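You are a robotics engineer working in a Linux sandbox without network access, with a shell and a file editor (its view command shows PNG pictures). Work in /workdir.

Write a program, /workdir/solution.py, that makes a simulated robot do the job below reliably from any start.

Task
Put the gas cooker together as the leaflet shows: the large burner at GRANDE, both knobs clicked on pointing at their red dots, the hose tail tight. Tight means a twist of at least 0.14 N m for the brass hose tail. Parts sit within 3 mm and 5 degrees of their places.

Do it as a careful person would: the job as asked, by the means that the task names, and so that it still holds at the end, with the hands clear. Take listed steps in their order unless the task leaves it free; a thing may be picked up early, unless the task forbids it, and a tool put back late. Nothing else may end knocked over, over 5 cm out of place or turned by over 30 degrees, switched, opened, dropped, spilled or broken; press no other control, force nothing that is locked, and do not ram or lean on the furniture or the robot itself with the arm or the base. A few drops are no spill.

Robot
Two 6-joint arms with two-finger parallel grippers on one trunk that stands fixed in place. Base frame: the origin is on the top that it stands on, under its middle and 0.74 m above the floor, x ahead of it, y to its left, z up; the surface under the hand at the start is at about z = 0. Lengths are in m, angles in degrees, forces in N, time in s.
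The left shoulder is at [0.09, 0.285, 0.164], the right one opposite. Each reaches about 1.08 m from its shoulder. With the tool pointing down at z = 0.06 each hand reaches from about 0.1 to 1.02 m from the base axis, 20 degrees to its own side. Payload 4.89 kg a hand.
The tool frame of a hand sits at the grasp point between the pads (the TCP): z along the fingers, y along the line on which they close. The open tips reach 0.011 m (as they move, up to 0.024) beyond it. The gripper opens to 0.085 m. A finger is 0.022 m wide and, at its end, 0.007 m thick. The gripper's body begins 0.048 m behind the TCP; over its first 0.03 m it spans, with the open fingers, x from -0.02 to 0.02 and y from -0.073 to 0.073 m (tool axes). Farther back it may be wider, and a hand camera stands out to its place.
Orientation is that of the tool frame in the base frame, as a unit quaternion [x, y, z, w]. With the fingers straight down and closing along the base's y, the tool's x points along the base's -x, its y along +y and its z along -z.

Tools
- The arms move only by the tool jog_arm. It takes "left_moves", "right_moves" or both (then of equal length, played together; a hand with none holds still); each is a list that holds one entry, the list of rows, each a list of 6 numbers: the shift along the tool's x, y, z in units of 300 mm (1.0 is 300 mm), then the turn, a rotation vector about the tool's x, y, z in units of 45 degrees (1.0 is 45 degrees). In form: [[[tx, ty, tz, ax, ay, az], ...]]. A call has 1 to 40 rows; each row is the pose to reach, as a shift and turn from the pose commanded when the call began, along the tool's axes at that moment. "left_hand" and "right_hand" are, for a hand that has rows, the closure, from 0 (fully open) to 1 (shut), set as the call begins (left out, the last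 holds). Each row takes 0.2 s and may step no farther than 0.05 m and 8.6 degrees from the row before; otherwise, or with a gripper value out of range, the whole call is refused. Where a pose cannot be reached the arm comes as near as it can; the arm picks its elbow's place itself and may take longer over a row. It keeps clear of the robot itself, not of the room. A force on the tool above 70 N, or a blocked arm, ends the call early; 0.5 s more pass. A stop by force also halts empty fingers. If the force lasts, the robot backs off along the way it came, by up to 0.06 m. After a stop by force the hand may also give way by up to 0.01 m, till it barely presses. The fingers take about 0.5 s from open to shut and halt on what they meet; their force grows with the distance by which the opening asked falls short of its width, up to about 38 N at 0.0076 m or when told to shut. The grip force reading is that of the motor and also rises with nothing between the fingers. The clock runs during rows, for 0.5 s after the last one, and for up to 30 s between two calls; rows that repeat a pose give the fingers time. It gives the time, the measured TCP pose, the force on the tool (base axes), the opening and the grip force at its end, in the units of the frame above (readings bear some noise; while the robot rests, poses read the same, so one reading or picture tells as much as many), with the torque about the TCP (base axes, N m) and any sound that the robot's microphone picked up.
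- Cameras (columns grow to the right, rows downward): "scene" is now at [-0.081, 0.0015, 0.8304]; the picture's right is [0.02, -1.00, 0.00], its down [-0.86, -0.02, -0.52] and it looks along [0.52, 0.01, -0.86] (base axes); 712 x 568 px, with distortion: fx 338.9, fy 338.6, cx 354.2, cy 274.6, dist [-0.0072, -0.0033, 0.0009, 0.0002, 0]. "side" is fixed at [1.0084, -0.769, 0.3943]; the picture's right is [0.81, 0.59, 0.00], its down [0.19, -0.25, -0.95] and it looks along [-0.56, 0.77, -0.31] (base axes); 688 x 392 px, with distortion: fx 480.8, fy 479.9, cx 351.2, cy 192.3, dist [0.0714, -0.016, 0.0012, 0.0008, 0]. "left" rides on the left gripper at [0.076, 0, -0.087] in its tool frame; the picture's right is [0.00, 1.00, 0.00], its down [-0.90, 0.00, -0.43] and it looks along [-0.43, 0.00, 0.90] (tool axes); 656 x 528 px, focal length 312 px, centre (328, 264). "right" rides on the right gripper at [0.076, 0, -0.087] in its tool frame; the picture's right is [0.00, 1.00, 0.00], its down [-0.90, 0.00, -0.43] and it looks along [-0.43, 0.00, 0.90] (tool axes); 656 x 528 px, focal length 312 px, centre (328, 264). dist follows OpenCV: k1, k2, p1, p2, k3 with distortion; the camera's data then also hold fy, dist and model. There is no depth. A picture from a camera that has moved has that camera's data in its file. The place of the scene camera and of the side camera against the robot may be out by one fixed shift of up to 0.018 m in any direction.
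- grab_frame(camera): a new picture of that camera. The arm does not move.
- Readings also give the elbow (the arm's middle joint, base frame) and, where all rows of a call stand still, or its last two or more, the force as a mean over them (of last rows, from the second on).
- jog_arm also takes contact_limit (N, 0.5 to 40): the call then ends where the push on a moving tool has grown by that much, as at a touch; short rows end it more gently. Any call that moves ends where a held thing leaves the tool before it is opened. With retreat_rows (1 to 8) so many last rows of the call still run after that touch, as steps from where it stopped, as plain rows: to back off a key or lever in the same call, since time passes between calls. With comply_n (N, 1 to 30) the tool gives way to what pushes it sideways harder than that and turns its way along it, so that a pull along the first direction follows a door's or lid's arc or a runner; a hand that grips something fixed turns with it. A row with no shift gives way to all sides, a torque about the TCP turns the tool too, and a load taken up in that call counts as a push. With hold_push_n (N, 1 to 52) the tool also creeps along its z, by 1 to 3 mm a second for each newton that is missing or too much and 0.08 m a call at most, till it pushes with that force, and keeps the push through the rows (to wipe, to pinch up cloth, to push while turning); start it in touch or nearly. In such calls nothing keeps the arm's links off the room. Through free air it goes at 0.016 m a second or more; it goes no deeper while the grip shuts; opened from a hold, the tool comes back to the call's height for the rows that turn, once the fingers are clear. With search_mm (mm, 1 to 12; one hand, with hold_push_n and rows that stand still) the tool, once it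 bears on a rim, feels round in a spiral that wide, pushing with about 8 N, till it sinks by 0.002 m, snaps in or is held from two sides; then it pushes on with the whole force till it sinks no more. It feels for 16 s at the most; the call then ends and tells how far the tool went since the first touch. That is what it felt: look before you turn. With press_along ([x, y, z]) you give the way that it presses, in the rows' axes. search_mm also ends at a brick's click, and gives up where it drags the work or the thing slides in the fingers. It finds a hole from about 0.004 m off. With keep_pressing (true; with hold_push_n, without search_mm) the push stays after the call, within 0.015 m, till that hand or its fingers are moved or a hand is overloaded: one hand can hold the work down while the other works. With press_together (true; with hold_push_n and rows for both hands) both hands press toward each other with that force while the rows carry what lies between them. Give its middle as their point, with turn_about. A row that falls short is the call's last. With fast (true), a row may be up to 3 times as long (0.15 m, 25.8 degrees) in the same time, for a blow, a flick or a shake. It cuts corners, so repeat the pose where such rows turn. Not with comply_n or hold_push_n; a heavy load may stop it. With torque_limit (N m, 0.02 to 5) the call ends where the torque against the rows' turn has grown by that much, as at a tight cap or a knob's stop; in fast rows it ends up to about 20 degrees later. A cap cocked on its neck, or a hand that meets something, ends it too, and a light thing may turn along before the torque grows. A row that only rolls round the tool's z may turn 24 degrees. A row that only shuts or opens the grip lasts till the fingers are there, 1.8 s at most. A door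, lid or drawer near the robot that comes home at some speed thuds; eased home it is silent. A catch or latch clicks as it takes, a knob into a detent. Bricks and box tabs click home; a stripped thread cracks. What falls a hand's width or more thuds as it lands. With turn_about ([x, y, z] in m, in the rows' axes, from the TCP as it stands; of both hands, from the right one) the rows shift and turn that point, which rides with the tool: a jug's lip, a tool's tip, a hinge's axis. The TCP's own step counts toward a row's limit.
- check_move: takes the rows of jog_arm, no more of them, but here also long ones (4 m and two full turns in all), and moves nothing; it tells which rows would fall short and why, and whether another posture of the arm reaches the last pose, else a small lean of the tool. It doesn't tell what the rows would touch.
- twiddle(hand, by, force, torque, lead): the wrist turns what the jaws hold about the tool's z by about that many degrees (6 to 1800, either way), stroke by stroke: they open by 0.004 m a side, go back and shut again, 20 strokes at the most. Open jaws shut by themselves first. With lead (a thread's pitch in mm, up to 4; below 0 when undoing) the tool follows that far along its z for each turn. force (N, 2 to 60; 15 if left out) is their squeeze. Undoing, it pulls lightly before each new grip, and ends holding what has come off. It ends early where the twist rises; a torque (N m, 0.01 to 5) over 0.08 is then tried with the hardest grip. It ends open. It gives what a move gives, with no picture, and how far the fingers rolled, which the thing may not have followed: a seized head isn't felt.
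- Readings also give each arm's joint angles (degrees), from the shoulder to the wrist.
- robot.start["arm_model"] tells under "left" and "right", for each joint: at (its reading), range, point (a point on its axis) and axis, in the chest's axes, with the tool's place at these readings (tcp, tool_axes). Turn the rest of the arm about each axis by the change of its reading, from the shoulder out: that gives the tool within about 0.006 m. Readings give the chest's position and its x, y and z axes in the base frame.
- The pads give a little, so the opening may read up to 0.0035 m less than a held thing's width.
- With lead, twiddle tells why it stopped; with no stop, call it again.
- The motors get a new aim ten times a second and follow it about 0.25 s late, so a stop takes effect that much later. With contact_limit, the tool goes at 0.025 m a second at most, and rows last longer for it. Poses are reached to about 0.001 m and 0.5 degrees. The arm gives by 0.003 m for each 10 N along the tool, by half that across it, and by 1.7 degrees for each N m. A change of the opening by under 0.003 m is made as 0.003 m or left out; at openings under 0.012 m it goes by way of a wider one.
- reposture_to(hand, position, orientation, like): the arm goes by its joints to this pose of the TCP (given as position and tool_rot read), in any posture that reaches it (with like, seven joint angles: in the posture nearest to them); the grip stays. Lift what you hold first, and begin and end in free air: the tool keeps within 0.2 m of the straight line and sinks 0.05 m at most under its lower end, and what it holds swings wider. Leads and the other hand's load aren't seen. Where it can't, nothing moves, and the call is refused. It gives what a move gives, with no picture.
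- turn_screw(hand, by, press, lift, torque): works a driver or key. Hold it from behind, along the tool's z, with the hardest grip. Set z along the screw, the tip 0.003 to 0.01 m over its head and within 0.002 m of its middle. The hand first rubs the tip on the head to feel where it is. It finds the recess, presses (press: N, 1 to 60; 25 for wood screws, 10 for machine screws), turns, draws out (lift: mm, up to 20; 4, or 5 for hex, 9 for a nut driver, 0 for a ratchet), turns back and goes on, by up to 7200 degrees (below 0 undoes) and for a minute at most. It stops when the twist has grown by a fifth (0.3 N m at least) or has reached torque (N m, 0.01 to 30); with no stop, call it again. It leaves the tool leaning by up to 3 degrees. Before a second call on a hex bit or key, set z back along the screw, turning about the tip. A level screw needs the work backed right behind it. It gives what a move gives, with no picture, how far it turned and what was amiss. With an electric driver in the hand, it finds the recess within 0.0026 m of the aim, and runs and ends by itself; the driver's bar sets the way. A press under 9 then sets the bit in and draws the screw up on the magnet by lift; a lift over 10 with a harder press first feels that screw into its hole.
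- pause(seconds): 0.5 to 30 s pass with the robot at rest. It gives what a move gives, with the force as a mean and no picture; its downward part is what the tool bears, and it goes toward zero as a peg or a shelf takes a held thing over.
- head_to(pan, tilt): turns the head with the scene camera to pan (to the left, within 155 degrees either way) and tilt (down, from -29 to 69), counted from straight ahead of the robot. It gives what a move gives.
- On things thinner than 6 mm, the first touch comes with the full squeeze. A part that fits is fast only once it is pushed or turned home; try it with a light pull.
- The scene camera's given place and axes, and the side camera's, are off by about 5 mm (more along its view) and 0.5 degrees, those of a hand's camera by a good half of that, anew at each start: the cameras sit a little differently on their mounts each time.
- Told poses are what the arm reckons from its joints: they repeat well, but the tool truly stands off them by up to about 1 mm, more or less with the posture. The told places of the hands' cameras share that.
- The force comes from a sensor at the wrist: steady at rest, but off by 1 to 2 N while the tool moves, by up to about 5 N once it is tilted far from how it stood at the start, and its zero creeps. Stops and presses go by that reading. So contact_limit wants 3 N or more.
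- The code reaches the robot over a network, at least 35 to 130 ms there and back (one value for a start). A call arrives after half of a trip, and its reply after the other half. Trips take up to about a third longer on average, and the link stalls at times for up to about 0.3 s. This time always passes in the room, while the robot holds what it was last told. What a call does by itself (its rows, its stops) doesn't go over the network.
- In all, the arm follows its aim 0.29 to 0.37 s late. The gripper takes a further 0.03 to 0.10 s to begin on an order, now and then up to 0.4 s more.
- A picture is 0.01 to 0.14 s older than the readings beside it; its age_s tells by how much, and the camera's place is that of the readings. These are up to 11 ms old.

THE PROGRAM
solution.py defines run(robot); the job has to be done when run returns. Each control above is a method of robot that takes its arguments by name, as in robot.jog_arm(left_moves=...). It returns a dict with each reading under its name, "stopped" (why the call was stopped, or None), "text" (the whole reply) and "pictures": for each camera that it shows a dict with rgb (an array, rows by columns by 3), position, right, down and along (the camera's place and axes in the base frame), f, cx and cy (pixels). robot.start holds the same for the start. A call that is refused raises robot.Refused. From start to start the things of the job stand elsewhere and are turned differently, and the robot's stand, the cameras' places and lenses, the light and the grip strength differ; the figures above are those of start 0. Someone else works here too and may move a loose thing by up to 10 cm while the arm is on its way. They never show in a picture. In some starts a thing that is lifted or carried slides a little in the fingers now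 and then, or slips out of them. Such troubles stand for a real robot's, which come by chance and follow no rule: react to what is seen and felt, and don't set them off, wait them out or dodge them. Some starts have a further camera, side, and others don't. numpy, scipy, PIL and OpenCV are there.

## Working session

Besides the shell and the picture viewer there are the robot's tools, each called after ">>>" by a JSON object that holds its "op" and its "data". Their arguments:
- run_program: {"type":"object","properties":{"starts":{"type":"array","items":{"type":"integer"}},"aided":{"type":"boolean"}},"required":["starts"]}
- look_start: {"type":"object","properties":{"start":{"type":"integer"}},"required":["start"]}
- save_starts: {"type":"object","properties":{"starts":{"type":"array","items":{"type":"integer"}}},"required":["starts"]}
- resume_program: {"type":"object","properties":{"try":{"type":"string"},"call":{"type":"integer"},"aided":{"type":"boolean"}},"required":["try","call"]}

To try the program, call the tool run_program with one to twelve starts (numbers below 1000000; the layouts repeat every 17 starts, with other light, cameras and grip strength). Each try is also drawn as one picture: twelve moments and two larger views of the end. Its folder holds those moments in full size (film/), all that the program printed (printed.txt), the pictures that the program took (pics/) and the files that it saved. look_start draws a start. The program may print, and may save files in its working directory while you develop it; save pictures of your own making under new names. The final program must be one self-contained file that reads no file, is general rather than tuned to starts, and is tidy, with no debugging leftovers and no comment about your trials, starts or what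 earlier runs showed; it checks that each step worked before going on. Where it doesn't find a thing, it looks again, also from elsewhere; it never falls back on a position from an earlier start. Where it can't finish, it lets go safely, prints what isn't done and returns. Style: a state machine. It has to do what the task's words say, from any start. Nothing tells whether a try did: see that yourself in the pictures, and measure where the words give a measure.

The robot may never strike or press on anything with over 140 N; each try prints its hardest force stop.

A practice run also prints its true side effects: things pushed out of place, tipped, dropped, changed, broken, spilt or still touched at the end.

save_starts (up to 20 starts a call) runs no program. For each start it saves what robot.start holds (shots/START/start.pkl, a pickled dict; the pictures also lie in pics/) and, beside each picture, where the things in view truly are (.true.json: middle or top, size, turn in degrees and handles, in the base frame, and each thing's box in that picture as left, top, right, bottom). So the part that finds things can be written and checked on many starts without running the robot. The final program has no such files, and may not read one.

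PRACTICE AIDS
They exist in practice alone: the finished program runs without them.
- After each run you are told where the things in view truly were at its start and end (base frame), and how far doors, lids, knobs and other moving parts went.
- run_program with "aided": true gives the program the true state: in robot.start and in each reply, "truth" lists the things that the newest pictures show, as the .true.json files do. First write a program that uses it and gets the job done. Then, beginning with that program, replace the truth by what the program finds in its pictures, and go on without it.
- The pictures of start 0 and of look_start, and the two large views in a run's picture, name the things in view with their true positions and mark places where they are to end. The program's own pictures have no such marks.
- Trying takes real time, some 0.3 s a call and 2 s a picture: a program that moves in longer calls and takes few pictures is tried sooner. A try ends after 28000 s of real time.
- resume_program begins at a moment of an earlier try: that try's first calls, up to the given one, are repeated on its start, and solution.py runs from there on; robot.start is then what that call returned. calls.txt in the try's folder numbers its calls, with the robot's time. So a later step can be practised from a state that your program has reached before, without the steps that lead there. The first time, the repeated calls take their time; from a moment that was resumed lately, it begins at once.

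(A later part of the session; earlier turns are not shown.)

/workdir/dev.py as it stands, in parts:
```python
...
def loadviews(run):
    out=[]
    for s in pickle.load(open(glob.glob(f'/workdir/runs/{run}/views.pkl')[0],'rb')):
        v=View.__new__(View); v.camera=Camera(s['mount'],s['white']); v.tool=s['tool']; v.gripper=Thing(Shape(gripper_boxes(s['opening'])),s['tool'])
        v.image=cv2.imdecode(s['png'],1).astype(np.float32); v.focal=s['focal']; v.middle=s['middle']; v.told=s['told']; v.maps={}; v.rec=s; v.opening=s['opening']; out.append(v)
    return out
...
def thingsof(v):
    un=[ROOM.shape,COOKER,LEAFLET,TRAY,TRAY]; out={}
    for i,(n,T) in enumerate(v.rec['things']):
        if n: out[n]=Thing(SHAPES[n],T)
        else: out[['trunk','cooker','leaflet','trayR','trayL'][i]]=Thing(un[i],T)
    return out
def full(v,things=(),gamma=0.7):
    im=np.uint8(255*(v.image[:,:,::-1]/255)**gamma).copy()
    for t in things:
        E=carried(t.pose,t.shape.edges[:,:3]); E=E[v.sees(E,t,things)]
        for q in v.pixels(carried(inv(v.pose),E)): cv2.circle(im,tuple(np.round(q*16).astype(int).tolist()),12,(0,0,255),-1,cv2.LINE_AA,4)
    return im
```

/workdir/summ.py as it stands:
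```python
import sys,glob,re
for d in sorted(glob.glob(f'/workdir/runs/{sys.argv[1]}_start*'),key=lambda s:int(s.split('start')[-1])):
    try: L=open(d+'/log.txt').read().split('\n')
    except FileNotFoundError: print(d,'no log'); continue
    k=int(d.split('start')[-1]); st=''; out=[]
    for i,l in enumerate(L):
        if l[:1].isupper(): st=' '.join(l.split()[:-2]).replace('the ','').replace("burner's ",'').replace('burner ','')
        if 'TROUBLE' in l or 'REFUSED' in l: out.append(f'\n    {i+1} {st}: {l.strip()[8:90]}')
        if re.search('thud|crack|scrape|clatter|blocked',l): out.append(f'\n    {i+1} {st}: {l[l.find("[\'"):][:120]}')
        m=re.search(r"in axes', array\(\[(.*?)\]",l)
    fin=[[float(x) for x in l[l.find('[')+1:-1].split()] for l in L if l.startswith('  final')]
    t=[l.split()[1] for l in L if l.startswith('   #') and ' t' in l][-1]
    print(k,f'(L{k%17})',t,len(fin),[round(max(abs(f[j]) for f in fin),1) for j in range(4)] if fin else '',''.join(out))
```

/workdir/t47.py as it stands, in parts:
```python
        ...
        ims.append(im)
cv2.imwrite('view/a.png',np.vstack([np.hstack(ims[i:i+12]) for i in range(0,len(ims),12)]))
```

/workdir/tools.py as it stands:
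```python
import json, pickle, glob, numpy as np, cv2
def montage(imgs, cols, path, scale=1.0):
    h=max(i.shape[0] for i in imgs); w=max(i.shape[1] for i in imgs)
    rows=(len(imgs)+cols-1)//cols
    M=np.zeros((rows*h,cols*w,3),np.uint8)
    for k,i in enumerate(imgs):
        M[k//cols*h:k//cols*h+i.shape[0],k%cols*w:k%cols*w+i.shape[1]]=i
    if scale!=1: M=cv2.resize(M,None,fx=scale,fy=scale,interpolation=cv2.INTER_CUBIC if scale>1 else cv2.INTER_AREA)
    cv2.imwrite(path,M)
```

>>> {"op": "run_program", "data": {"starts": [131,132,133,134,135,136,137,138,139,140,141,142]}}

```text
start 131: the program ran to its end; ended at 685 s after 324 calls; force stops 0; side effects: none; picture: runs/029_start131/film.png
truly, at the start (base frame, m): gas cooker body middle [0.51, -0.026, 0.04], turned 94.0 degrees; steel drip dish middle [0.572, -0.391, 0.01], turned 89.0 degrees; large burner head middle [0.543, -0.275, 0.017], turned 89.0 degrees; large brass flame ring middle [0.461, -0.273, 0.012], turned 89.0 degrees; large black burner cap middle [0.381, -0.271, 0.012], turned 89.0 degrees; black pan support middle [0.42, -0.391, 0.031], turned 89.0 degrees; steel drip dish middle [0.557, 0.34, 0.01], turned 90.0 degrees; small burner head middle [0.525, 0.225, 0.017], turned 90.0 degrees; small brass flame ring middle [0.443, 0.225, 0.012], turned 90.0 degrees; small black burner cap middle [0.266, 0.212, 0.007], turned 136.0 degrees; black pan support middle [0.405, 0.344, 0.031], turned 90.0 degrees; black cooker knob middle [0.623, -0.272, 0.015], turned 69.0 degrees; black cooker knob middle [0.605, 0.22, 0.015], turned 110.0 degrees; brass hose tail middle [0.627, 0.278, 0.023], turned 90.0 degrees; small burner tray middle [0.485, 0.3, 0.007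], turned 90.0 degrees; large burner tray middle [0.501, -0.349, 0.007], turned 89.0 degrees
truly, at the end (base frame, m): gas cooker body middle [0.51, -0.026, 0.04], turned 94.0 degrees; steel drip dish middle [0.506, -0.115, 0.072], turned 122.0 degrees; large burner head middle [0.507, -0.114, 0.079], turned 93.0 degrees; large brass flame ring middle [0.507, -0.114, 0.092], turned 92.0 degrees; large black burner cap middle [0.506, -0.114, 0.1], turned 92.0 degrees; black pan support middle [0.508, -0.114, 0.093], turned 94.0 degrees; steel drip dish middle [0.494, 0.061, 0.072], turned 64.0 degrees; small burner head middle [0.495, 0.061, 0.079], turned 64.0 degrees; small brass flame ring middle [0.495, 0.061, 0.092], turned 63.0 degrees; small black burner cap middle [0.496, 0.061, 0.1], turned 109.0 degrees; black pan support middle [0.495, 0.061, 0.093], turned 94.0 degrees; black cooker knob middle [0.611, -0.065, 0.079], turned 94.0 degrees; black cooker knob middle [0.605, 0.025, 0.079], turned 94.0 degrees; brass hose tail middle [0.384, 0.096, 0.087], turned -86.0 degrees
The cooker is put together.

start 132: the program ran to its end; ended at 626 s after 289 calls; force stops 0; side effects: none; picture: runs/029_start132/film.png
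truly, at the start (base frame, m): gas cooker body middle [0.446, 0.033, 0.04], turned 92.0 degrees; steel drip dish middle [0.57, -0.347, 0.01], turned 86.0 degrees; large burner head middle [0.545, -0.23, 0.017], turned 86.0 degrees; large brass flame ring middle [0.464, -0.225, 0.012], turned 86.0 degrees; large black burner cap middle [0.384, -0.22, 0.012], turned 86.0 degrees; black pan support middle [0.418, -0.341, 0.031], turned 86.0 degrees; steel drip dish middle [0.557, 0.39, 0.01], turned 90.0 degrees; small burner head middle [0.525, 0.275, 0.017], turned 90.0 degrees; small brass flame ring middle [0.443, 0.275, 0.012], turned 90.0 degrees; small black burner cap middle [0.337, 0.265, 0.013], turned 170.0 degrees; black pan support middle [0.405, 0.394, 0.031], turned 90.0 degrees; black cooker knob middle [0.626, -0.23, 0.015], turned 66.0 degrees; black cooker knob middle [0.605, 0.27, 0.015], turned 110.0 degrees; brass hose tail middle [0.627, 0.328, 0.023], turned 90.0 degrees; small burner tray middle [0.485, 0.35, 0.007], turned 90.0 degrees; large burner tray middle [0.501, -0.303, 0.007], turned 86.0 degrees
truly, at the end (base frame, m): gas cooker body middle [0.446, 0.033, 0.04], turned 92.0 degrees; steel drip dish middle [0.439, -0.056, 0.072], turned 119.0 degrees; large burner head middle [0.44, -0.056, 0.079], turned 119.0 degrees; large brass flame ring middle [0.441, -0.055, 0.092], turned 118.0 degrees; large black burner cap middle [0.441, -0.055, 0.1], turned 89.0 degrees; black pan support middle [0.441, -0.055, 0.093], turned 92.0 degrees; steel drip dish middle [0.433, 0.121, 0.072], turned 62.0 degrees; small burner head middle [0.433, 0.121, 0.079], turned 66.0 degrees; small brass flame ring middle [0.433, 0.122, 0.092], turned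 65.0 degrees; small black burner cap middle [0.434, 0.122, 0.1], turned 141.0 degrees; black pan support middle [0.434, 0.121, 0.093], turned 93.0 degrees; black cooker knob middle [0.546, -0.008, 0.079], turned 92.0 degrees; black cooker knob middle [0.543, 0.082, 0.079], turned 93.0 degrees; brass hose tail middle [0.323, 0.158, 0.087], turned -87.0 degrees
The cooker is put together.

start 133: the program ran to its end; ended at 803 s after 350 calls; force stops 0; side effects: none; picture: runs/029_start133/film.png
truly, at the start (base frame, m): gas cooker body middle [0.493, -0.03, 0.04], turned -99.0 degrees; steel drip dish middle [0.557, -0.4, 0.01], turned 90.0 degrees; large burner head middle [0.525, -0.285, 0.017], turned 90.0 degrees; large brass flame ring middle [0.435, -0.275, 0.012], turned -179.0 degrees; large black burner cap middle [0.363, -0.285, 0.012], turned 90.0 degrees; black pan support middle [0.405, -0.404, 0.031], turned 90.0 degrees; steel drip dish middle [0.557, 0.34, 0.01], turned 90.0 degrees; small burner head middle [0.525, 0.225, 0.017], turned 90.0 degrees; small brass flame ring middle [0.443, 0.225, 0.012], turned 90.0 degrees; small black burner cap middle [0.363, 0.225, 0.012], turned 90.0 degrees; black pan support middle [0.405, 0.344, 0.031], turned 90.0 degrees; black cooker knob middle [0.605, -0.28, 0.015], turned 70.0 degrees; black cooker knob middle [0.605, 0.22, 0.015], turned 110.0 degrees; brass hose tail middle [0.627, 0.278, 0.023], turned 90.0 degrees; small burner tray middle [0.485, 0.3, 0.007], turned 90.0 degrees; large burner tray middle [0.485, -0.36, 0.007], turned 90.0 degrees
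truly, at the end (base frame, m): gas cooker body middle [0.493, -0.03, 0.04], turned -99.0 degrees; steel drip dish middle [0.516, 0.055, 0.072], turned 141.0 degrees; large burner head middle [0.516, 0.056, 0.079], turned 111.0 degrees; large brass flame ring middle [0.517, 0.055, 0.092], turned -158.0 degrees; large black burner cap middle [0.517, 0.055, 0.1], turned 111.0 degrees; black pan support middle [0.516, 0.056, 0.093], turned 171.0 degrees; steel drip dish middle [0.489, -0.119, 0.072], turned 48.0 degrees; small burner head middle [0.489, -0.119, 0.079], turned 51.0 degrees; small brass flame ring middle [0.49, -0.119, 0.092], turned 46.0 degrees; small black burner cap middle [0.49, -0.119, 0.1], turned 52.0 degrees; black pan support middle [0.489, -0.119, 0.093], turned -9.0 degrees; black cooker knob middle [0.403, 0.029, 0.079], turned -99.0 degrees; black cooker knob middle [0.389, -0.059, 0.079], turned -99.0 degrees; brass hose tail middle [0.589, -0.177, 0.087], turned 37.0 degrees
carry, the small burner's drip dish: stopped in row 3 (left hand): the held thing left the tool; the commanded pose is now the measured one
approach, the small flame ring: it has been moved
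The cooker is put together.

start 134: the program ran to its end; ended at 632 s after 288 calls; force stops 0; side effects: none; picture: runs/029_start134/film.png
truly, at the start (base frame, m): gas cooker body middle [0.498, 0.03, 0.04], turned 92.0 degrees; steel drip dish middle [0.574, -0.366, 0.01], turned 166.0 degrees; large burner head middle [0.525, -0.235, 0.017], turned 90.0 degrees; large brass flame ring middle [0.443, -0.235, 0.012], turned 90.0 degrees; large black burner cap middle [0.363, -0.235, 0.012], turned 90.0 degrees; black pan support middle [0.405, -0.354, 0.031], turned 90.0 degrees; steel drip dish middle [0.557, 0.39, 0.01], turned 90.0 degrees; small burner head middle [0.525, 0.275, 0.017], turned 90.0 degrees; small brass flame ring middle [0.467, 0.294, 0.012], turned -81.0 degrees; small black burner cap middle [0.363, 0.275, 0.012], turned 90.0 degrees; black pan support middle [0.405, 0.394, 0.031], turned 90.0 degrees; black cooker knob middle [0.605, -0.23, 0.015], turned 70.0 degrees; black cooker knob middle [0.605, 0.27, 0.015], turned 110.0 degrees; brass hose tail middle [0.627, 0.328, 0.023], turned 90.0 degrees; small burner tray middle [0.485, 0.35, 0.007], turned 90.0 degrees; large burner tray middle [0.485, -0.31, 0.007], turned 90.0 degrees
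truly, at the end (base frame, m): gas cooker body middle [0.498, 0.03, 0.04], turned 92.0 degrees; steel drip dish middle [0.491, -0.058, 0.072], turned -160.0 degrees; large burner head middle [0.492, -0.058, 0.079], turned 122.0 degrees; large brass flame ring middle [0.492, -0.058, 0.092], turned 122.0 degrees; large black burner cap middle [0.492, -0.059, 0.1], turned 93.0 degrees; black pan support middle [0.492, -0.058, 0.093], turned 92.0 degrees; steel drip dish middle [0.486, 0.117, 0.072], turned 59.0 degrees; small burner head middle [0.486, 0.117, 0.079], turned 62.0 degrees; small brass flame ring middle [0.486, 0.117, 0.092], turned -108.0 degrees; small black burner cap middle [0.486, 0.117, 0.1], turned 67.0 degrees; black pan support middle [0.486, 0.117, 0.093], turned 92.0 degrees; black cooker knob middle [0.598, -0.011, 0.079], turned 92.0 degrees; black cooker knob middle [0.595, 0.078, 0.079], turned 92.0 degrees; brass hose tail middle [0.376, 0.156, 0.087], turned 66.0 degrees
The cooker is put together.

start 135: the program ran to its end; ended at 871 s after 344 calls; force stops 0; side effects: none; picture: runs/029_start135/film.png
truly, at the start (base frame, m): gas cooker body middle [0.483, 0.009, 0.04], turned 94.0 degrees; steel drip dish middle [0.557, -0.35, 0.01], turned 90.0 degrees; large burner head middle [0.525, -0.235, 0.017], turned 90.0 degrees; large brass flame ring middle [0.443, -0.235, 0.012], turned 90.0 degrees; large black burner cap middle [0.228, -0.261, 0.007], turned -34.0 degrees; black pan support middle [0.405, -0.354, 0.031], turned 90.0 degrees; steel drip dish middle [0.557, 0.39, 0.01], turned 90.0 degrees; small burner head middle [0.502, 0.264, 0.016], turned 157.0 degrees; small brass flame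 ring middle [0.443, 0.275, 0.012], turned 90.0 degrees; small black burner cap middle [0.267, 0.287, 0.007], turned -102.0 degrees; black pan support middle [0.425, 0.402, 0.031], turned 178.0 degrees; black cooker knob middle [0.605, -0.23, 0.015], turned 70.0 degrees; black cooker knob middle [0.605, 0.27, 0.015], turned 110.0 degrees; brass hose tail middle [0.627, 0.328, 0.023], turned 90.0 degrees; small burner tray middle [0.485, 0.35, 0.007], turned 90.0 degrees; large burner tray middle [0.485, -0.31, 0.007], turned 90.0 degrees
truly, at the end (base frame, m): gas cooker body middle [0.483, 0.009, 0.04], turned 94.0 degrees; steel drip dish middle [0.479, -0.079, 0.072], turned 124.0 degrees; large burner head middle [0.48, -0.079, 0.079], turned 94.0 degrees; large brass flame ring middle [0.479, -0.079, 0.092], turned 94.0 degrees; large black burner cap middle [0.479, -0.079, 0.1], turned -30.0 degrees; black pan support middle [0.48, -0.079, 0.093], turned 94.0 degrees; steel drip dish middle [0.468, 0.096, 0.072], turned 61.0 degrees; small burner head middle [0.468, 0.096, 0.079], turned 131.0 degrees; small brass flame ring middle [0.469, 0.096, 0.092], turned 64.0 degrees; small black burner cap middle [0.469, 0.096, 0.1], turned -127.0 degrees; black pan support middle [0.469, 0.096, 0.093], turned 94.0 degrees; black cooker knob middle [0.585, -0.029, 0.079], turned 94.0 degrees; black cooker knob middle [0.579, 0.061, 0.079], turned 94.0 degrees; brass hose tail middle [0.357, 0.131, 0.087], turned 6.0 degrees
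carry, the small burner's pan support: stopped in row 7 (left hand): the held thing left the tool; the commanded pose is now the measured one
carry, the small burner's pan support: stopped in row 3 (left hand): the held thing left the tool; the commanded pose is now the measured one
find, the hose tail: it is not where it was seen
The cooker is put together.

start 136: the program ran to its end; ended at 1010 s after 418 calls; force stops 0; side effects: none; picture: runs/029_start136/film.png
truly, at the start (base frame, m): gas cooker body middle [0.502, -0.023, 0.04], turned 93.0 degrees; steel drip dish middle [0.573, -0.389, 0.01], turned 93.0 degrees; large burner head middle [0.535, -0.276, 0.017], turned 93.0 degrees; large brass flame ring middle [0.453, -0.28, 0.012], turned 93.0 degrees; large black burner cap middle [0.258, -0.308, 0.007], turned -151.0 degrees; black pan support middle [0.422, -0.401, 0.031], turned 93.0 degrees; steel drip dish middle [0.557, 0.34, 0.01], turned 90.0 degrees; small burner head middle [0.504, 0.243, 0.016], turned -57.0 degrees; small brass flame ring middle [0.443, 0.225, 0.012], turned 90.0 degrees; small black burner cap middle [0.302, 0.229, 0.009], turned 156.0 degrees; black pan support middle [0.405, 0.344, 0.031], turned 90.0 degrees; black cooker knob middle [0.615, -0.266, 0.015], turned 73.0 degrees; black cooker knob middle [0.605, 0.22, 0.015], turned 110.0 degrees; brass hose tail middle [0.627, 0.278, 0.023], turned 90.0 degrees; small burner tray middle [0.485, 0.3, 0.007], turned 90.0 degrees; large burner tray middle [0.499, -0.353, 0.007], turned 93.0 degrees
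truly, at the end (base frame, m): gas cooker body middle [0.502, -0.023, 0.04], turned 93.0 degrees; steel drip dish middle [0.498, -0.112, 0.072], turned 126.0 degrees; large burner head middle [0.499, -0.112, 0.079], turned 126.0 degrees; large brass flame ring middle [0.499, -0.112, 0.092], turned 126.0 degrees; large black burner cap middle [0.499, -0.112, 0.1], turned -118.0 degrees; black pan support middle [0.498, -0.112, 0.093], turned 94.0 degrees; steel drip dish middle [0.488, 0.064, 0.072], turned 60.0 degrees; small burner head middle [0.488, 0.064, 0.079], turned -83.0 degrees; small black burner cap middle [0.488, 0.064, 0.1], turned 132.0 degrees; black pan support middle [0.487, 0.064, 0.093], turned 94.0 degrees; black cooker knob middle [0.604, -0.062, 0.079], turned 93.0 degrees; black cooker knob middle [0.598, 0.028, 0.079], turned 94.0 degrees; brass hose tail middle [0.378, 0.099, 0.087], turned 64.0 degrees
truly, parts that move: brown mailer left inner wall turns from 90 (shut) to 0 (open) degrees: 0 at the start, 0 to 0 on the way, 0 at the end
carry, the large burner head: stopped in row 3 (right hand): the held thing left the tool; the commanded pose is now the measured one
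carry, the large burner head: stopped in row 3 (right hand): the held thing left the tool; the commanded pose is now the measured one
approach, the large burner head: it has been moved
find, the large burner head: it is not where it was seen
approach, the large burner head: it has been moved
find, the large burner head: it is not where it was seen
The cooker is put together.

start 137: the program ran to its end; ended at 617 s after 297 calls; force stops 0; side effects: none; picture: runs/029_start137/film.png
truly, at the start (base frame, m): gas cooker body middle [0.5, -0.044, 0.04], turned 89.0 degrees; steel drip dish middle [0.541, -0.385, 0.01], turned 81.0 degrees; large burner head middle [0.525, -0.285, 0.017], turned 90.0 degrees; large brass flame ring middle [0.443, -0.285, 0.012], turned 90.0 degrees; large black burner cap middle [0.251, -0.292, 0.007], turned 142.0 degrees; black pan support middle [0.405, -0.404, 0.031], turned 90.0 degrees; steel drip dish middle [0.563, 0.326, 0.01], turned 91.0 degrees; small burner head middle [0.51, 0.183, 0.016], turned -101.0 degrees; small brass flame ring middle [0.452, 0.208, 0.012], turned 91.0 degrees; small black burner cap middle [0.35, 0.209, 0.013], turned 75.0 degrees; black pan support middle [0.411, 0.326, 0.031], turned 91.0 degrees; black cooker knob middle [0.605, -0.28, 0.015], turned 70.0 degrees; black cooker knob middle [0.614, 0.207, 0.015], turned 111.0 degrees; brass hose tail middle [0.635, 0.266, 0.023], turned 91.0 degrees; small burner tray middle [0.493, 0.284, 0.007], turned 91.0 degrees; large burner tray middle [0.485, -0.36, 0.007], turned 90.0 degrees
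truly, at the end (base frame, m): gas cooker body middle [0.5, -0.044, 0.04], turned 89.0 degrees; steel drip dish middle [0.489, -0.132, 0.072], turned 111.0 degrees; large burner head middle [0.49, -0.132, 0.079], turned 119.0 degrees; large brass flame ring middle [0.489, -0.132, 0.092], turned 120.0 degrees; large black burner cap middle [0.49, -0.132, 0.1], turned 142.0 degrees; black pan support middle [0.489, -0.131, 0.093], turned 89.0 degrees; steel drip dish middle [0.491, 0.044, 0.072], turned 61.0 degrees; small burner head middle [0.491, 0.044, 0.079], turned -132.0 degrees; small brass flame ring middle [0.491, 0.044, 0.092], turned 61.0 degrees; small black burner cap middle [0.491, 0.045, 0.1], turned 75.0 degrees; black pan support middle [0.491, 0.044, 0.093], turned 89.0 degrees; black cooker knob middle [0.598, -0.09, 0.079], turned 90.0 degrees; black cooker knob middle [0.599, 0.0, 0.079], turned 90.0 degrees; brass hose tail middle [0.384, 0.087, 0.087], turned 62.0 degrees
The cooker is put together.

start 138: the program ran to its end; ended at 680 s after 311 calls; force stops 0; side effects: none; picture: runs/029_start138/film.png
truly, at the start (base frame, m): gas cooker body middle [0.468, -0.04, 0.04], turned 92.0 degrees; steel drip dish middle [0.569, -0.417, 0.01], turned 58.0 degrees; large burner head middle [0.525, -0.285, 0.017], turned 90.0 degrees; large brass flame ring middle [0.443, -0.285, 0.012], turned 90.0 degrees; large black burner cap middle [0.363, -0.285, 0.012], turned 90.0 degrees; black pan support middle [0.405, -0.404, 0.031], turned 90.0 degrees; steel drip dish middle [0.557, 0.34, 0.01], turned 90.0 degrees; small burner head middle [0.545, 0.234, 0.016], turned -155.0 degrees; small brass flame ring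 middle [0.42, 0.246, 0.012], turned -171.0 degrees; small black burner cap middle [0.334, 0.225, 0.013], turned -10.0 degrees; black pan support middle [0.405, 0.344, 0.031], turned 90.0 degrees; black cooker knob middle [0.605, -0.28, 0.015], turned 70.0 degrees; black cooker knob middle [0.605, 0.22, 0.015], turned 110.0 degrees; brass hose tail middle [0.627, 0.278, 0.023], turned 90.0 degrees; large burner tray middle [0.485, -0.36, 0.007], turned 90.0 degrees; small burner tray middle [0.485, 0.3, 0.007], turned 90.0 degrees
truly, at the end (base frame, m): gas cooker body middle [0.468, -0.04, 0.04], turned 92.0 degrees; steel drip dish middle [0.461, -0.128, 0.072], turned 90.0 degrees; large burner head middle [0.462, -0.129, 0.079], turned 122.0 degrees; large brass flame ring middle [0.462, -0.128, 0.092], turned 122.0 degrees; large black burner cap middle [0.462, -0.128, 0.1], turned 122.0 degrees; black pan support middle [0.462, -0.129, 0.093], turned 92.0 degrees; steel drip dish middle [0.456, 0.048, 0.072], turned 62.0 degrees; small burner head middle [0.456, 0.048, 0.079], turned 176.0 degrees; small brass flame ring middle [0.457, 0.048, 0.092], turned 161.0 degrees; small black burner cap middle [0.457, 0.048, 0.1], turned -39.0 degrees; black pan support middle [0.457, 0.048, 0.093], turned 92.0 degrees; black cooker knob middle [0.568, -0.081, 0.079], turned 92.0 degrees; black cooker knob middle [0.565, 0.009, 0.079], turned 92.0 degrees; brass hose tail middle [0.346, 0.086, 0.087], turned 9.0 degrees
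The cooker is put together.

start 139: the program ran to its end; ended at 687 s after 309 calls; force stops 0; side effects: none; picture: runs/029_start139/film.png
truly, at the start (base frame, m): gas cooker body middle [0.457, -0.033, 0.04], turned -85.0 degrees; steel drip dish middle [0.557, -0.4, 0.01], turned 90.0 degrees; large burner head middle [0.525, -0.285, 0.017], turned 90.0 degrees; large brass flame ring middle [0.443, -0.285, 0.012], turned 90.0 degrees; large black burner cap middle [0.363, -0.285, 0.012], turned 90.0 degrees; black pan support middle [0.405, -0.404, 0.031], turned 90.0 degrees; steel drip dish middle [0.557, 0.34, 0.01], turned 90.0 degrees; small burner head middle [0.501, 0.199, 0.016], turned -8.0 degrees; small brass flame ring middle [0.443, 0.225, 0.012], turned 90.0 degrees; small black burner cap middle [0.306, 0.255, 0.009], turned -87.0 degrees; black pan support middle [0.405, 0.344, 0.031], turned 90.0 degrees; black cooker knob middle [0.605, -0.28, 0.015], turned 70.0 degrees; black cooker knob middle [0.605, 0.22, 0.015], turned 110.0 degrees; brass hose tail middle [0.627, 0.278, 0.023], turned 90.0 degrees; large burner tray middle [0.485, -0.36, 0.007], turned 90.0 degrees; small burner tray middle [0.485, 0.3, 0.007], turned 90.0 degrees
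truly, at the end (base frame, m): gas cooker body middle [0.457, -0.033, 0.04], turned -85.0 degrees; steel drip dish middle [0.459, 0.055, 0.072], turned 154.0 degrees; large burner head middle [0.459, 0.056, 0.079], turned 124.0 degrees; large brass flame ring middle [0.46, 0.057, 0.092], turned 125.0 degrees; large black burner cap middle [0.46, 0.056, 0.1], turned 125.0 degrees; black pan support middle [0.459, 0.056, 0.093], turned -176.0 degrees; steel drip dish middle [0.474, -0.12, 0.072], turned 34.0 degrees; small burner head middle [0.474, -0.12, 0.079], turned -36.0 degrees; small brass flame ring middle [0.474, -0.12, 0.092], turned 65.0 degrees; small black burner cap middle [0.474, -0.12, 0.1], turned -82.0 degrees; black pan support middle [0.473, -0.119, 0.093], turned 4.0 degrees; black cooker knob middle [0.355, 0.004, 0.079], turned -85.0 degrees; black cooker knob middle [0.362, -0.085, 0.079], turned -85.0 degrees; brass hose tail middle [0.584, -0.153, 0.087], turned 69.0 degrees
The cooker is put together.

start 140: the program ran to its end; ended at 688 s after 327 calls; force stops 0; side effects: none; picture: runs/029_start140/film.png
truly, at the start (base frame, m): gas cooker body middle [0.508, -0.081, 0.04], turned 3.0 degrees; steel drip dish middle [0.562, -0.497, 0.01], turned 91.0 degrees; large burner head middle [0.527, -0.383, 0.017], turned 91.0 degrees; large brass flame ring middle [0.446, -0.385, 0.012], turned 91.0 degrees; large black burner cap middle [0.247, -0.429, 0.007], turned 43.0 degrees; black pan support middle [0.41, -0.505, 0.031], turned 91.0 degrees; steel drip dish middle [0.568, 0.233, 0.01], turned 91.0 degrees; small burner head middle [0.538, 0.118, 0.017], turned 91.0 degrees; small brass flame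 ring middle [0.456, 0.116, 0.012], turned 91.0 degrees; small black burner cap middle [0.279, 0.139, 0.007], turned 23.0 degrees; black pan support middle [0.416, 0.235, 0.031], turned 91.0 degrees; black cooker knob middle [0.607, -0.376, 0.015], turned 71.0 degrees; black cooker knob middle [0.618, 0.114, 0.015], turned 111.0 degrees; brass hose tail middle [0.639, 0.172, 0.023], turned 91.0 degrees; small burner tray middle [0.496, 0.192, 0.007], turned 91.0 degrees; large burner tray middle [0.489, -0.459, 0.007], turned 91.0 degrees
truly, at the end (base frame, m): gas cooker body middle [0.508, -0.081, 0.04], turned 4.0 degrees; steel drip dish middle [0.419, -0.077, 0.072], turned 155.0 degrees; large burner head middle [0.419, -0.077, 0.079], turned 125.0 degrees; large brass flame ring middle [0.419, -0.077, 0.092], turned 125.0 degrees; large black burner cap middle [0.418, -0.077, 0.1], turned 106.0 degrees; black pan support middle [0.419, -0.077, 0.093], turned -176.0 degrees; steel drip dish middle [0.595, -0.067, 0.072], turned 64.0 degrees; small burner head middle [0.594, -0.066, 0.079], turned 64.0 degrees; small brass flame ring middle [0.595, -0.066, 0.092], turned 94.0 degrees; small black burner cap middle [0.595, -0.065, 0.1], turned 27.0 degrees; black pan support middle [0.595, -0.067, 0.093], turned 94.0 degrees; black cooker knob middle [0.469, -0.182, 0.079], turned 4.0 degrees; black cooker knob middle [0.559, -0.177, 0.079], turned 4.0 degrees; brass hose tail middle [0.63, 0.044, 0.087], turned 94.0 degrees
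The cooker is put together.

start 141: the program ran to its end; ended at 619 s after 291 calls; force stops 0; side effects: none; picture: runs/029_start141/film.png
truly, at the start (base frame, m): gas cooker body middle [0.466, -0.024, 0.04], turned 87.0 degrees; steel drip dish middle [0.557, -0.4, 0.01], turned 90.0 degrees; large burner head middle [0.525, -0.285, 0.017], turned 90.0 degrees; large brass flame ring middle [0.423, -0.288, 0.012], turned -99.0 degrees; large black burner cap middle [0.303, -0.296, 0.01], turned 108.0 degrees; black pan support middle [0.405, -0.404, 0.031], turned 90.0 degrees; steel drip dish middle [0.557, 0.34, 0.01], turned 90.0 degrees; small burner head middle [0.525, 0.225, 0.017], turned 90.0 degrees; small brass flame ring middle [0.443, 0.225, 0.012], turned 90.0 degrees; small black burner cap middle [0.363, 0.225, 0.012], turned 90.0 degrees; black pan support middle [0.405, 0.344, 0.031], turned 90.0 degrees; black cooker knob middle [0.605, -0.28, 0.015], turned 70.0 degrees; black cooker knob middle [0.605, 0.22, 0.015], turned 110.0 degrees; brass hose tail middle [0.627, 0.278, 0.023], turned 90.0 degrees; small burner tray middle [0.485, 0.3, 0.007], turned 90.0 degrees; large burner tray middle [0.485, -0.36, 0.007], turned 90.0 degrees
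truly, at the end (base frame, m): gas cooker body middle [0.466, -0.024, 0.04], turned 87.0 degrees; steel drip dish middle [0.451, -0.111, 0.072], turned 117.0 degrees; large burner head middle [0.452, -0.112, 0.079], turned 117.0 degrees; large brass flame ring middle [0.452, -0.112, 0.092], turned -72.0 degrees; large black burner cap middle [0.452, -0.112, 0.1], turned 134.0 degrees; black pan support middle [0.452, -0.111, 0.093], turned 87.0 degrees; steel drip dish middle [0.462, 0.064, 0.072], turned 57.0 degrees; small burner head middle [0.462, 0.065, 0.079], turned 57.0 degrees; small brass flame ring middle [0.462, 0.065, 0.092], turned 87.0 degrees; small black burner cap middle [0.462, 0.064, 0.1], turned 87.0 degrees; black pan support middle [0.462, 0.064, 0.093], turned 87.0 degrees; black cooker knob middle [0.562, -0.074, 0.079], turned 87.0 degrees; black cooker knob middle [0.567, 0.015, 0.079], turned 87.0 degrees; brass hose tail middle [0.356, 0.112, 0.087], turned 61.0 degrees
The cooker is put together.

start 142: the program ran to its end; ended at 647 s after 300 calls; force stops 0; side effects: none; picture: runs/029_start142/film.png
truly, at the start (base frame, m): gas cooker body middle [0.506, -0.077, 0.04], turned 177.0 degrees; steel drip dish middle [0.557, -0.4, 0.01], turned 90.0 degrees; large burner head middle [0.525, -0.285, 0.017], turned 90.0 degrees; large brass flame ring middle [0.443, -0.285, 0.012], turned 90.0 degrees; large black burner cap middle [0.363, -0.285, 0.012], turned 90.0 degrees; black pan support middle [0.405, -0.404, 0.031], turned 90.0 degrees; steel drip dish middle [0.557, 0.34, 0.01], turned 90.0 degrees; small burner head middle [0.488, 0.228, 0.016], turned -31.0 degrees; small brass flame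 ring middle [0.504, 0.162, 0.008], turned -176.0 degrees; small black burner cap middle [0.344, 0.205, 0.013], turned 85.0 degrees; black pan support middle [0.405, 0.344, 0.031], turned 90.0 degrees; black cooker knob middle [0.605, -0.28, 0.015], turned 70.0 degrees; black cooker knob middle [0.605, 0.22, 0.015], turned 110.0 degrees; brass hose tail middle [0.627, 0.278, 0.023], turned 90.0 degrees; small burner tray middle [0.485, 0.3, 0.007], turned 90.0 degrees; large burner tray middle [0.485, -0.36, 0.007], turned 90.0 degrees
truly, at the end (base frame, m): gas cooker body middle [0.506, -0.077, 0.04], turned 177.0 degrees; steel drip dish middle [0.593, -0.09, 0.072], turned 117.0 degrees; large burner head middle [0.593, -0.09, 0.079], turned 118.0 degrees; large brass flame ring middle [0.593, -0.09, 0.092], turned 117.0 degrees; large black burner cap middle [0.593, -0.09, 0.1], turned 118.0 degrees; black pan support middle [0.594, -0.091, 0.093], turned 87.0 degrees; steel drip dish middle [0.417, -0.081, 0.072], turned 28.0 degrees; small burner head middle [0.417, -0.082, 0.079], turned -64.0 degrees; small brass flame ring middle [0.417, -0.081, 0.092], turned 152.0 degrees; small black burner cap middle [0.417, -0.081, 0.1], turned 53.0 degrees; black pan support middle [0.417, -0.081, 0.093], turned -3.0 degrees; black cooker knob middle [0.556, 0.02, 0.079], turned 178.0 degrees; black cooker knob middle [0.466, 0.024, 0.079], turned 177.0 degrees; brass hose tail middle [0.37, -0.187, 0.087], turned 31.0 degrees
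The cooker is put together.
```

```bash
cd /workdir; cp -r src bak/src_029; python3 summ.py 029 | cut -c1-150; awk 'NR>=175 && NR<=480' runs/029_start136/log.txt | grep "^[A-Z]\|sight\|find_tumbled\|TROUBLE\|measure\|look\|grip " | cut -c1-110 | awk '/look/{printf "%s ", $3; next} {print}' | head -90
```

```text
131 (L12) t685 13 [1.3, 0.5, 1.9, 0.8] 
132 (L13) t626 13 [1.3, 0.7, 3.1, 0.6] 
133 (L14) t803 13 [1.0, 0.7, 0.6, 0.5] 
    139 CARRY small drip dish: stopped in row 3 (left hand): the held thing left the tool; the commanded pose is 
    331 APPROACH small flame ring: it has been moved
134 (L15) t632 13 [1.0, 0.7, 2.3, 0.9] 
135 (L16) t871 13 [1.3, 1.0, 2.0, 0.3] 
    434 CARRY small pan support: stopped in row 7 (left hand): the held thing left the tool; the commanded pose is 
    472 CARRY small pan support: stopped in row 3 (left hand): the held thing left the tool; the commanded pose is 
    621 FIND hose tail: it is not where it was seen
136 (L0) t1010 13 [1.3, 0.8, 1.3, 0.6] 
    270 CARRY large head: stopped in row 3 (right hand): the held thing left the tool; the commanded pose is
    311 CARRY large head: stopped in row 3 (right hand): the held thing left the tool; the commanded pose is
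    344 APPROACH large head: it has been moved
    355 FIND large head: it is not where it was seen
    387 APPROACH large head: it has been moved
    398 FIND large head: it is not where it was seen
137 (L1) t617 13 [0.9, 0.7, 1.0, 0.9] 
138 (L2) t680 13 [1.6, 0.6, 3.1, 0.3] 
139 (L3) t687 13 [1.2, 1.4, 0.7, 0.3] 
140 (L4) t688 13 [1.1, 0.5, 0.8, 0.3] 
141 (L5) t619 13 [1.1, 1.1, 1.2, 0.6] 
142 (L6) t647 13 [1.3, 0.9, 1.2, 1.4] 
32       sight 1.0 (557.4,339.9,3.7) y-0.0 t2.4
APPROACH the small burner's drip dish cpu 31
     grip  risk 0.1 slant 2 own 0.0 lean 0 yaw -0 open 20 cpu 0.2
33       sight 1.0 (557.6,339.9,3.9) y-0.0 t0.2
      measure 1.0 (557.6,339.9,3.9) y-0.0 t0.2
     grip  risk 0.1 slant 0 own 0.0 lean 0 yaw -0 open 20 cpu 0.0
TAKE the small burner's drip dish cpu 32
CARRY the small burner's drip dish cpu 32
SET the small burner's drip dish cpu 32
34 RELEASE the small burner's drip dish cpu 33
CHECK the small burner's drip dish cpu 33
35 NEXT the small burner's drip dish cpu 33
FIND the small burner head cpu 33
36       sight 1.0 (504.3,242.4,4.3) y0.0 t2.5
APPROACH the small burner head cpu 33
     grip  risk 0.0 slant 2 own 0.0 lean 0 yaw 0 open 56 cpu 0.1
37       sight 1.0 (504.7,242.8,4.5) y0.0 t3.0
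      measure 1.0 (505.1,242.7,4.2) y-0.1 t3.3
     grip  risk 0.0 slant 3 own 0.0 lean 0 yaw -0 open 56 cpu 0.0
TAKE the small burner head cpu 35
CARRY the small burner head cpu 35
SET the small burner head cpu 35
38 RELEASE the small burner head cpu 35
CHECK the small burner head cpu 35
39 NEXT the small burner head cpu 35
FIND the large burner head cpu 35
40       sight 1.0 (535.2,-275.1,4.7) y0.0 t1.0
APPROACH the large burner head cpu 36
     grip  risk 0.0 slant 1 own 0.0 lean 0 yaw -45 open 70 cpu 0.1
41       sight 1.0 (535.2,-275.5,4.5) y-0.0 t0.2
      measure 1.0 (534.9,-275.3,4.9) y-0.0 t0.1
     grip  risk 0.0 slant 0 own 0.0 lean 0 yaw -45 open 70 cpu 0.1
TAKE the large burner head cpu 38
CARRY the large burner head cpu 38
   #141 t252 jog r n3  [ 534.7 -275.4  110.3] F [-0.2, -0.3, -0.3] Tz -0.01 w 19.5 pan 1.2 j7 46.2 ['stopped i
  TROUBLE stopped in row 3 (right hand): the held thing left the tool; the commanded pose is now the measured 
RECOVER the large burner head cpu 38
NEXT the large burner head cpu 38
SEEK the large burner head cpu 38
42 43 44       find_tumbled 1.0 (534.9,-274.6,4.4) y-0.2 t0.6
45 46 47       find_tumbled 1.0 (534.5,-274.6,4.7) y0.0 t0.0
NEXT the large burner head cpu 69
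FIND the large burner head cpu 69
48       sight 1.0 (534.5,-274.6,4.7) y0.0 t0.0
APPROACH the large burner head cpu 74
     grip  risk 0.0 slant 0 own 0.0 lean 0 yaw -60 open 70 cpu 0.1
49       sight 1.0 (534.5,-274.6,4.8) y0.0 t0.1
      measure 1.0 (534.5,-274.6,4.8) y0.0 t0.1
     grip  risk 0.0 slant 0 own 0.0 lean 0 yaw -60 open 70 cpu 0.1
TAKE the large burner head cpu 82
CARRY the large burner head cpu 82
   #163 t326 jog r n3  [ 534.7 -274.7  109.8] F [-1.0, -0.3, -0.4] Tz -0.02 w 5.1 pan 1.4 j7 61.9 ['stopped in
  TROUBLE stopped in row 3 (right hand): the held thing left the tool; the commanded pose is now the measured 
RECOVER the large burner head cpu 82
NEXT the large burner head cpu 82
SEEK the large burner head cpu 82
50 51 52       find_tumbled 1.0 (573.8,-138.1,99.7) y2.3 t49.0
53 54 55       find_tumbled 1.0 (594.4,-127.7,89.8) y4.0 t61.5
NEXT the large burner head cpu 108
FIND the large burner head cpu 109
56       sight 0.0 (598.1,-127.5,82.7) y4.0 t61.7
57       sight 1.0 (601.5,-124.6,77.1) y4.0 t63.1
APPROACH the large burner head cpu 115
     grip  risk 11.4 slant 35 own 9.0 lean 30 yaw 15 open 70 cpu 0.8
58       sight 0.0 (603.4,-120.7,72.7) y3.9 t62.7
  TROUBLE it has been moved
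RECOVER the large burner head cpu 119
NEXT the large burner head cpu 119
FIND the large burner head cpu 119
59       sight 0.0 (604.2,-119.8,71.1) y4.1 t62.9
60       sight 0.0 (604.3,-115.6,70.4) y4.1 t63.3
  TROUBLE it is not where it was seen
RECOVER the large burner head cpu 128
NEXT the large burner head cpu 128
SEEK the large burner head cpu 128
61 62 63       find_tumbled 1.0 (673.4,-235.4,53.8) y0.5 t52.0
64 65 66       find_tumbled 1.0 (703.1,-250.1,58.4) y0.1 t109.0
NEXT the large burner head cpu 159
FIND the large burner head cpu 159
67       sight 0.0 (702.9,-249.9,59.1) y0.1 t108.9
68       sight 1.0 (703.3,-250.3,57.6) y0.1 t109.0
APPROACH the large burner head cpu 166
     grip TURNING risk 0.0 slant 19 own 0.0 lean 90 yaw 0 open 70 cpu 11.3
69       sight 0.0 (705.3,-248.5,51.5) y0.1 t109.0
  TROUBLE it has been moved
RECOVER the large burner head cpu 182
NEXT the large burner head cpu 182
FIND the large burner head cpu 182
70       sight 0.0 (705.6,-247.2,50.8) y0.1 t108.9
71       sight 0.0 (706.1,-246.8,49.4) y0.2 t108.9
```

```bash
cd /workdir; awk 'NR>=398 && NR<=450' runs/029_start136/log.txt | grep "^[A-Z]\|sight\|find_tumbled\|TROUBLE\|measure\|look\|grip " | cut -c1-110 | awk '/look/{printf "%s ", $3; next} {print}' | head -20; cat > t44.py <<'E'
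from dev import *
V=loadviews('029_start136')
ims=[]
for i in (50,51,52,56,64,72):
    T=thingsof(V[i]); im=full(V[i],[t for n,t in T.items() if n=='the large burner head'],1); cv2.putText(im,str(i),(5,20),0,0.7,(0,0,255),2); ims.append(cv2.resize(im,None,fx=0.8,fy=0.8,interpolation=cv2.INTER_AREA))
cv2.imwrite('view/a.png',np.vstack([np.hstack(ims[:3]),np.hstack(ims[3:])]))
E
python3 t44.py
```

```text
  TROUBLE it is not where it was seen
RECOVER the large burner head cpu 190
NEXT the large burner head cpu 190
SEEK the large burner head cpu 190
72 73 74       find_tumbled 1.0 (536.3,-274.8,4.6) y-0.0 t0.4
75 76 77       find_tumbled 1.0 (535.8,-274.5,4.9) y-0.0 t0.1
NEXT the large burner head cpu 226
FIND the large burner head cpu 226
78       sight 1.0 (535.7,-274.6,5.0) y-0.0 t0.1
APPROACH the large burner head cpu 232
     grip  risk 0.0 slant 0 own 0.0 lean 0 yaw -60 open 70 cpu 0.2
79       sight 1.0 (535.9,-274.5,4.7) y-0.0 t0.1
      measure 1.0 (535.9,-274.5,4.7) y-0.0 t0.1
     grip  risk 0.0 slant 0 own 0.0 lean 0 yaw -60 open 70 cpu 0.1
TAKE the large burner head cpu 241
CARRY the large burner head cpu 241
SET the large burner head cpu 242
80 RELEASE the large burner head cpu 242
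CHECK the large burner head cpu 242
```

View /workdir/view/a.png

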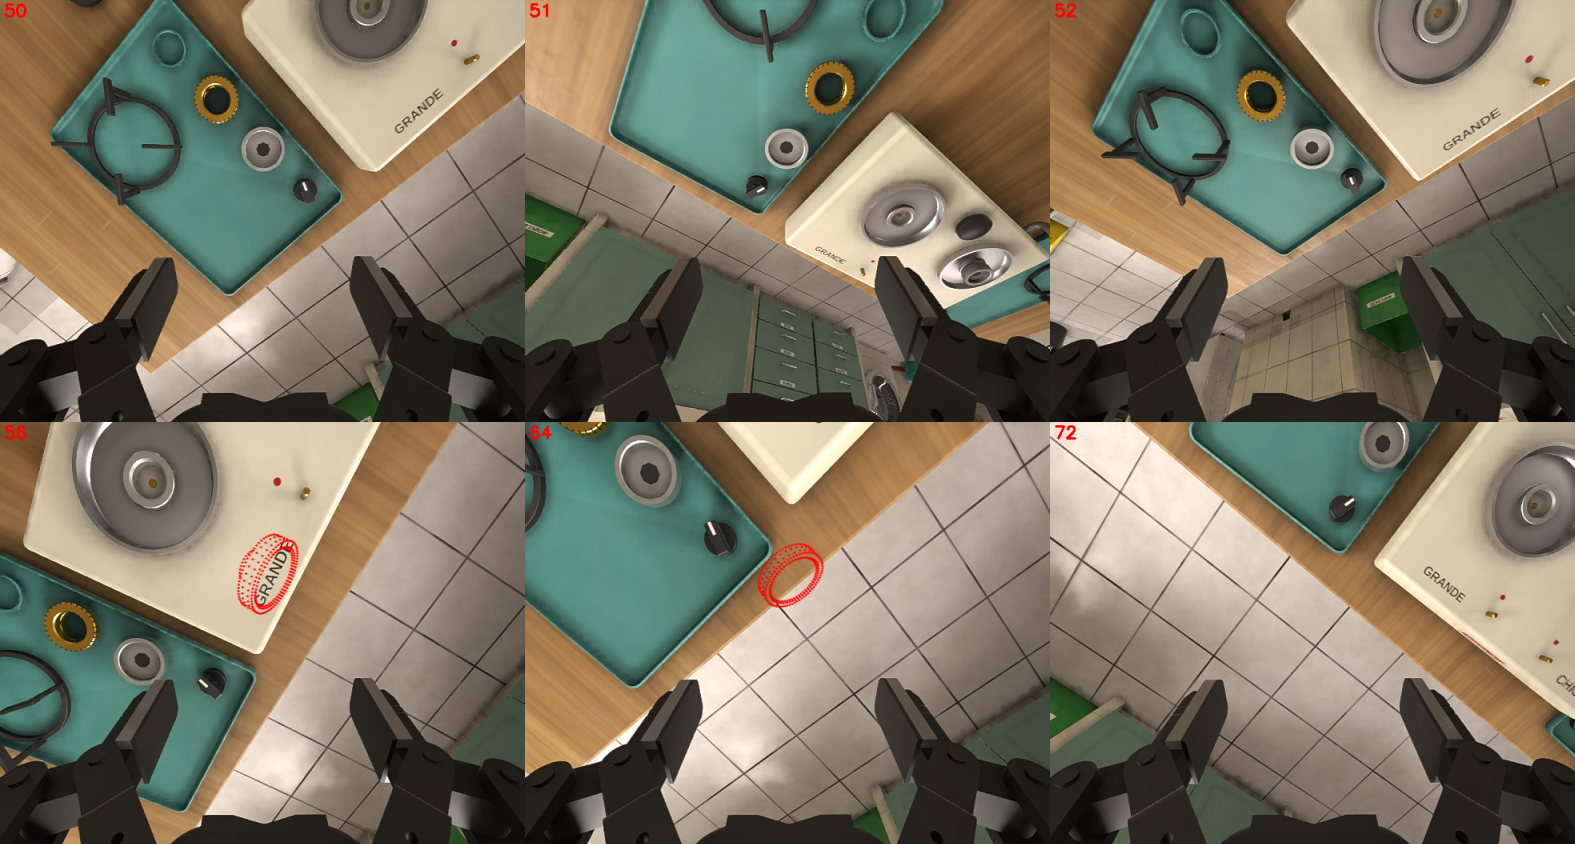

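```bash
cd /workdir; grep -l "tumbled.pkl\|tumbled_ref" t*.py; ls -la tumbled*.pkl; cat $(grep -l "tumbled_ref" t*.py | tail -1); grep -c find_tumbled runs/02[789]*/log.txt | grep -v ":0"; ls -la runs/*/views.pkl | awk '{print $5,$9}' | grep -v "runs/02[789]" | tail -20
```

```text
t16.py
-rw-r--r-- 1 agent agent 7712 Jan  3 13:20 tumbled.pkl
-rw-r--r-- 1 agent agent 7712 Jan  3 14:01 tumbled_ref.pkl
exec(open('/workdir/t15.py').read().replace("__name__=='__main__'","0"))
import dev
v=loadviews('019_start0'); D.append((0,"the large burner's drip dish",[v[24],v[23]]))
v=loadviews('021_start2010'); D+=[(2010,"the small burner's knob",v[i:i+3]) for i in (79,83)]
v=loadviews('021_start4008'); D+=[(4008,"the large burner cap",v[i:i+3]) for i in (47,50,53,56,59,62)]
v=loadviews('021_start31'); D+=[(31,"the small flame ring",v[42:45])]
def scene_of(v):
    th=thingsof(v); s=Scene(); s.cooker.pose,s.leaflet.pose=th['cooker'].pose,th['leaflet'].pose; s.trays[-1].pose,s.trays[1].pose=[th[n].pose if n in th else None for n in ('trayR','trayL')]
    for p in s.parts: p.pose=th[p.name].pose if p.name in th else None
    return s
FITS=[]; _bf=dev.polish
def bf(*a,**k):
    r=_bf(*a,**k); FITS.append(r); return r
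dev.polish=bf
RES=pickle.load(open('tumbled_ref.pkl','rb'))
def aim(v):
    d=v.tool[:3,:3]@carried(turn(y=-11),np.array([0,0,1.])); e=v.pose[:3,3]; return e+d*(30-e[2])/d[2]
def work(i):
    k,n,x=D[i]; s=scene_of(x[0]); p=[q for q in s.parts if q.name==n][0]
    mid=p.pose[:3,3] if p.pose is not None else aim(x[0]) if k else np.array([510,-180,0.])
    for kk,nn,_ in D[:i]:
        for q in s.parts:
            if kk==k and q.name==nn and q is not p: q.pose=RES.get((k,nn))
    FITS.clear(); t0=time.time(); p.pose=None; ok=s.find_tumbled(p,x,mid,170)
    F=sorted([(s.belief(T,x,p),T.pose,sc) for sc,T in FITS],key=lambda f:-f[0])
    if not F: return f'{i} nothing'
    b=F[0][1]; ref=RES.get((k,n)); rest=[f for f in F if norm(f[1][:3,2]-b[:3,2])>0.3 or apart(f[1],b)>6]
    same='' if ref is None else 'ok' if norm(ref[:3,2]-b[:3,2])<0.15 and apart(ref,b)<4 else f'DIFF t{tilt_of(ref):.0f}'
    return f"{i} {n.split()[-1]} {'' if ok else 'NOT'} {F[0][2]:.2f} b{F[0][0]:.0f}/{p.shape.size:.0f} t{tilt_of(b):.0f} {same or carried(b,p.shape.middle).round()} next "+' '.join(f'{f[0]:.0f}/t{tilt_of(f[1]):.0f}' for f in rest[:1])+f' {time.time()-t0:.0f}s'
if __name__=='__main__':
    import multiprocessing as mp; cv2.setNumThreads(1)
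    idx=list(map(int,sys.argv[1:])) or range(len(D))
    with mp.Pool(2) as pool:
        for l in pool.imap(work,idx,1): print(l,flush=True)
runs/027_start105/log.txt:2
runs/027_start110/log.txt:8
runs/028_start123/log.txt:2
runs/028_start126/log.txt:2
runs/028_start129/log.txt:2
runs/029_start133/log.txt:2
runs/029_start135/log.txt:4
runs/029_start136/log.txt:8
35924220 runs/021_start30/views.pkl
21774252 runs/021_start31/views.pkl
21381210 runs/022_start2010/views.pkl
32270509 runs/022_start31/views.pkl
22097944 runs/022_start4008/views.pkl
40855650 runs/022_start6009/views.pkl
38746183 runs/025_start100/views.pkl
31760487 runs/025_start101/views.pkl
32617210 runs/025_start102/views.pkl
36965180 runs/025_start103/views.pkl
35599114 runs/025_start104/views.pkl
34033852 runs/025_start105/views.pkl
37369417 runs/025_start106/views.pkl
32796927 runs/025_start107/views.pkl
32086822 runs/025_start108/views.pkl
33487147 runs/025_start109/views.pkl
37269240 runs/025_start111/views.pkl
5318659 runs/026_start104/views.pkl
5110394 runs/026_start105/views.pkl
5333343 runs/026_start4008/views.pkl
```

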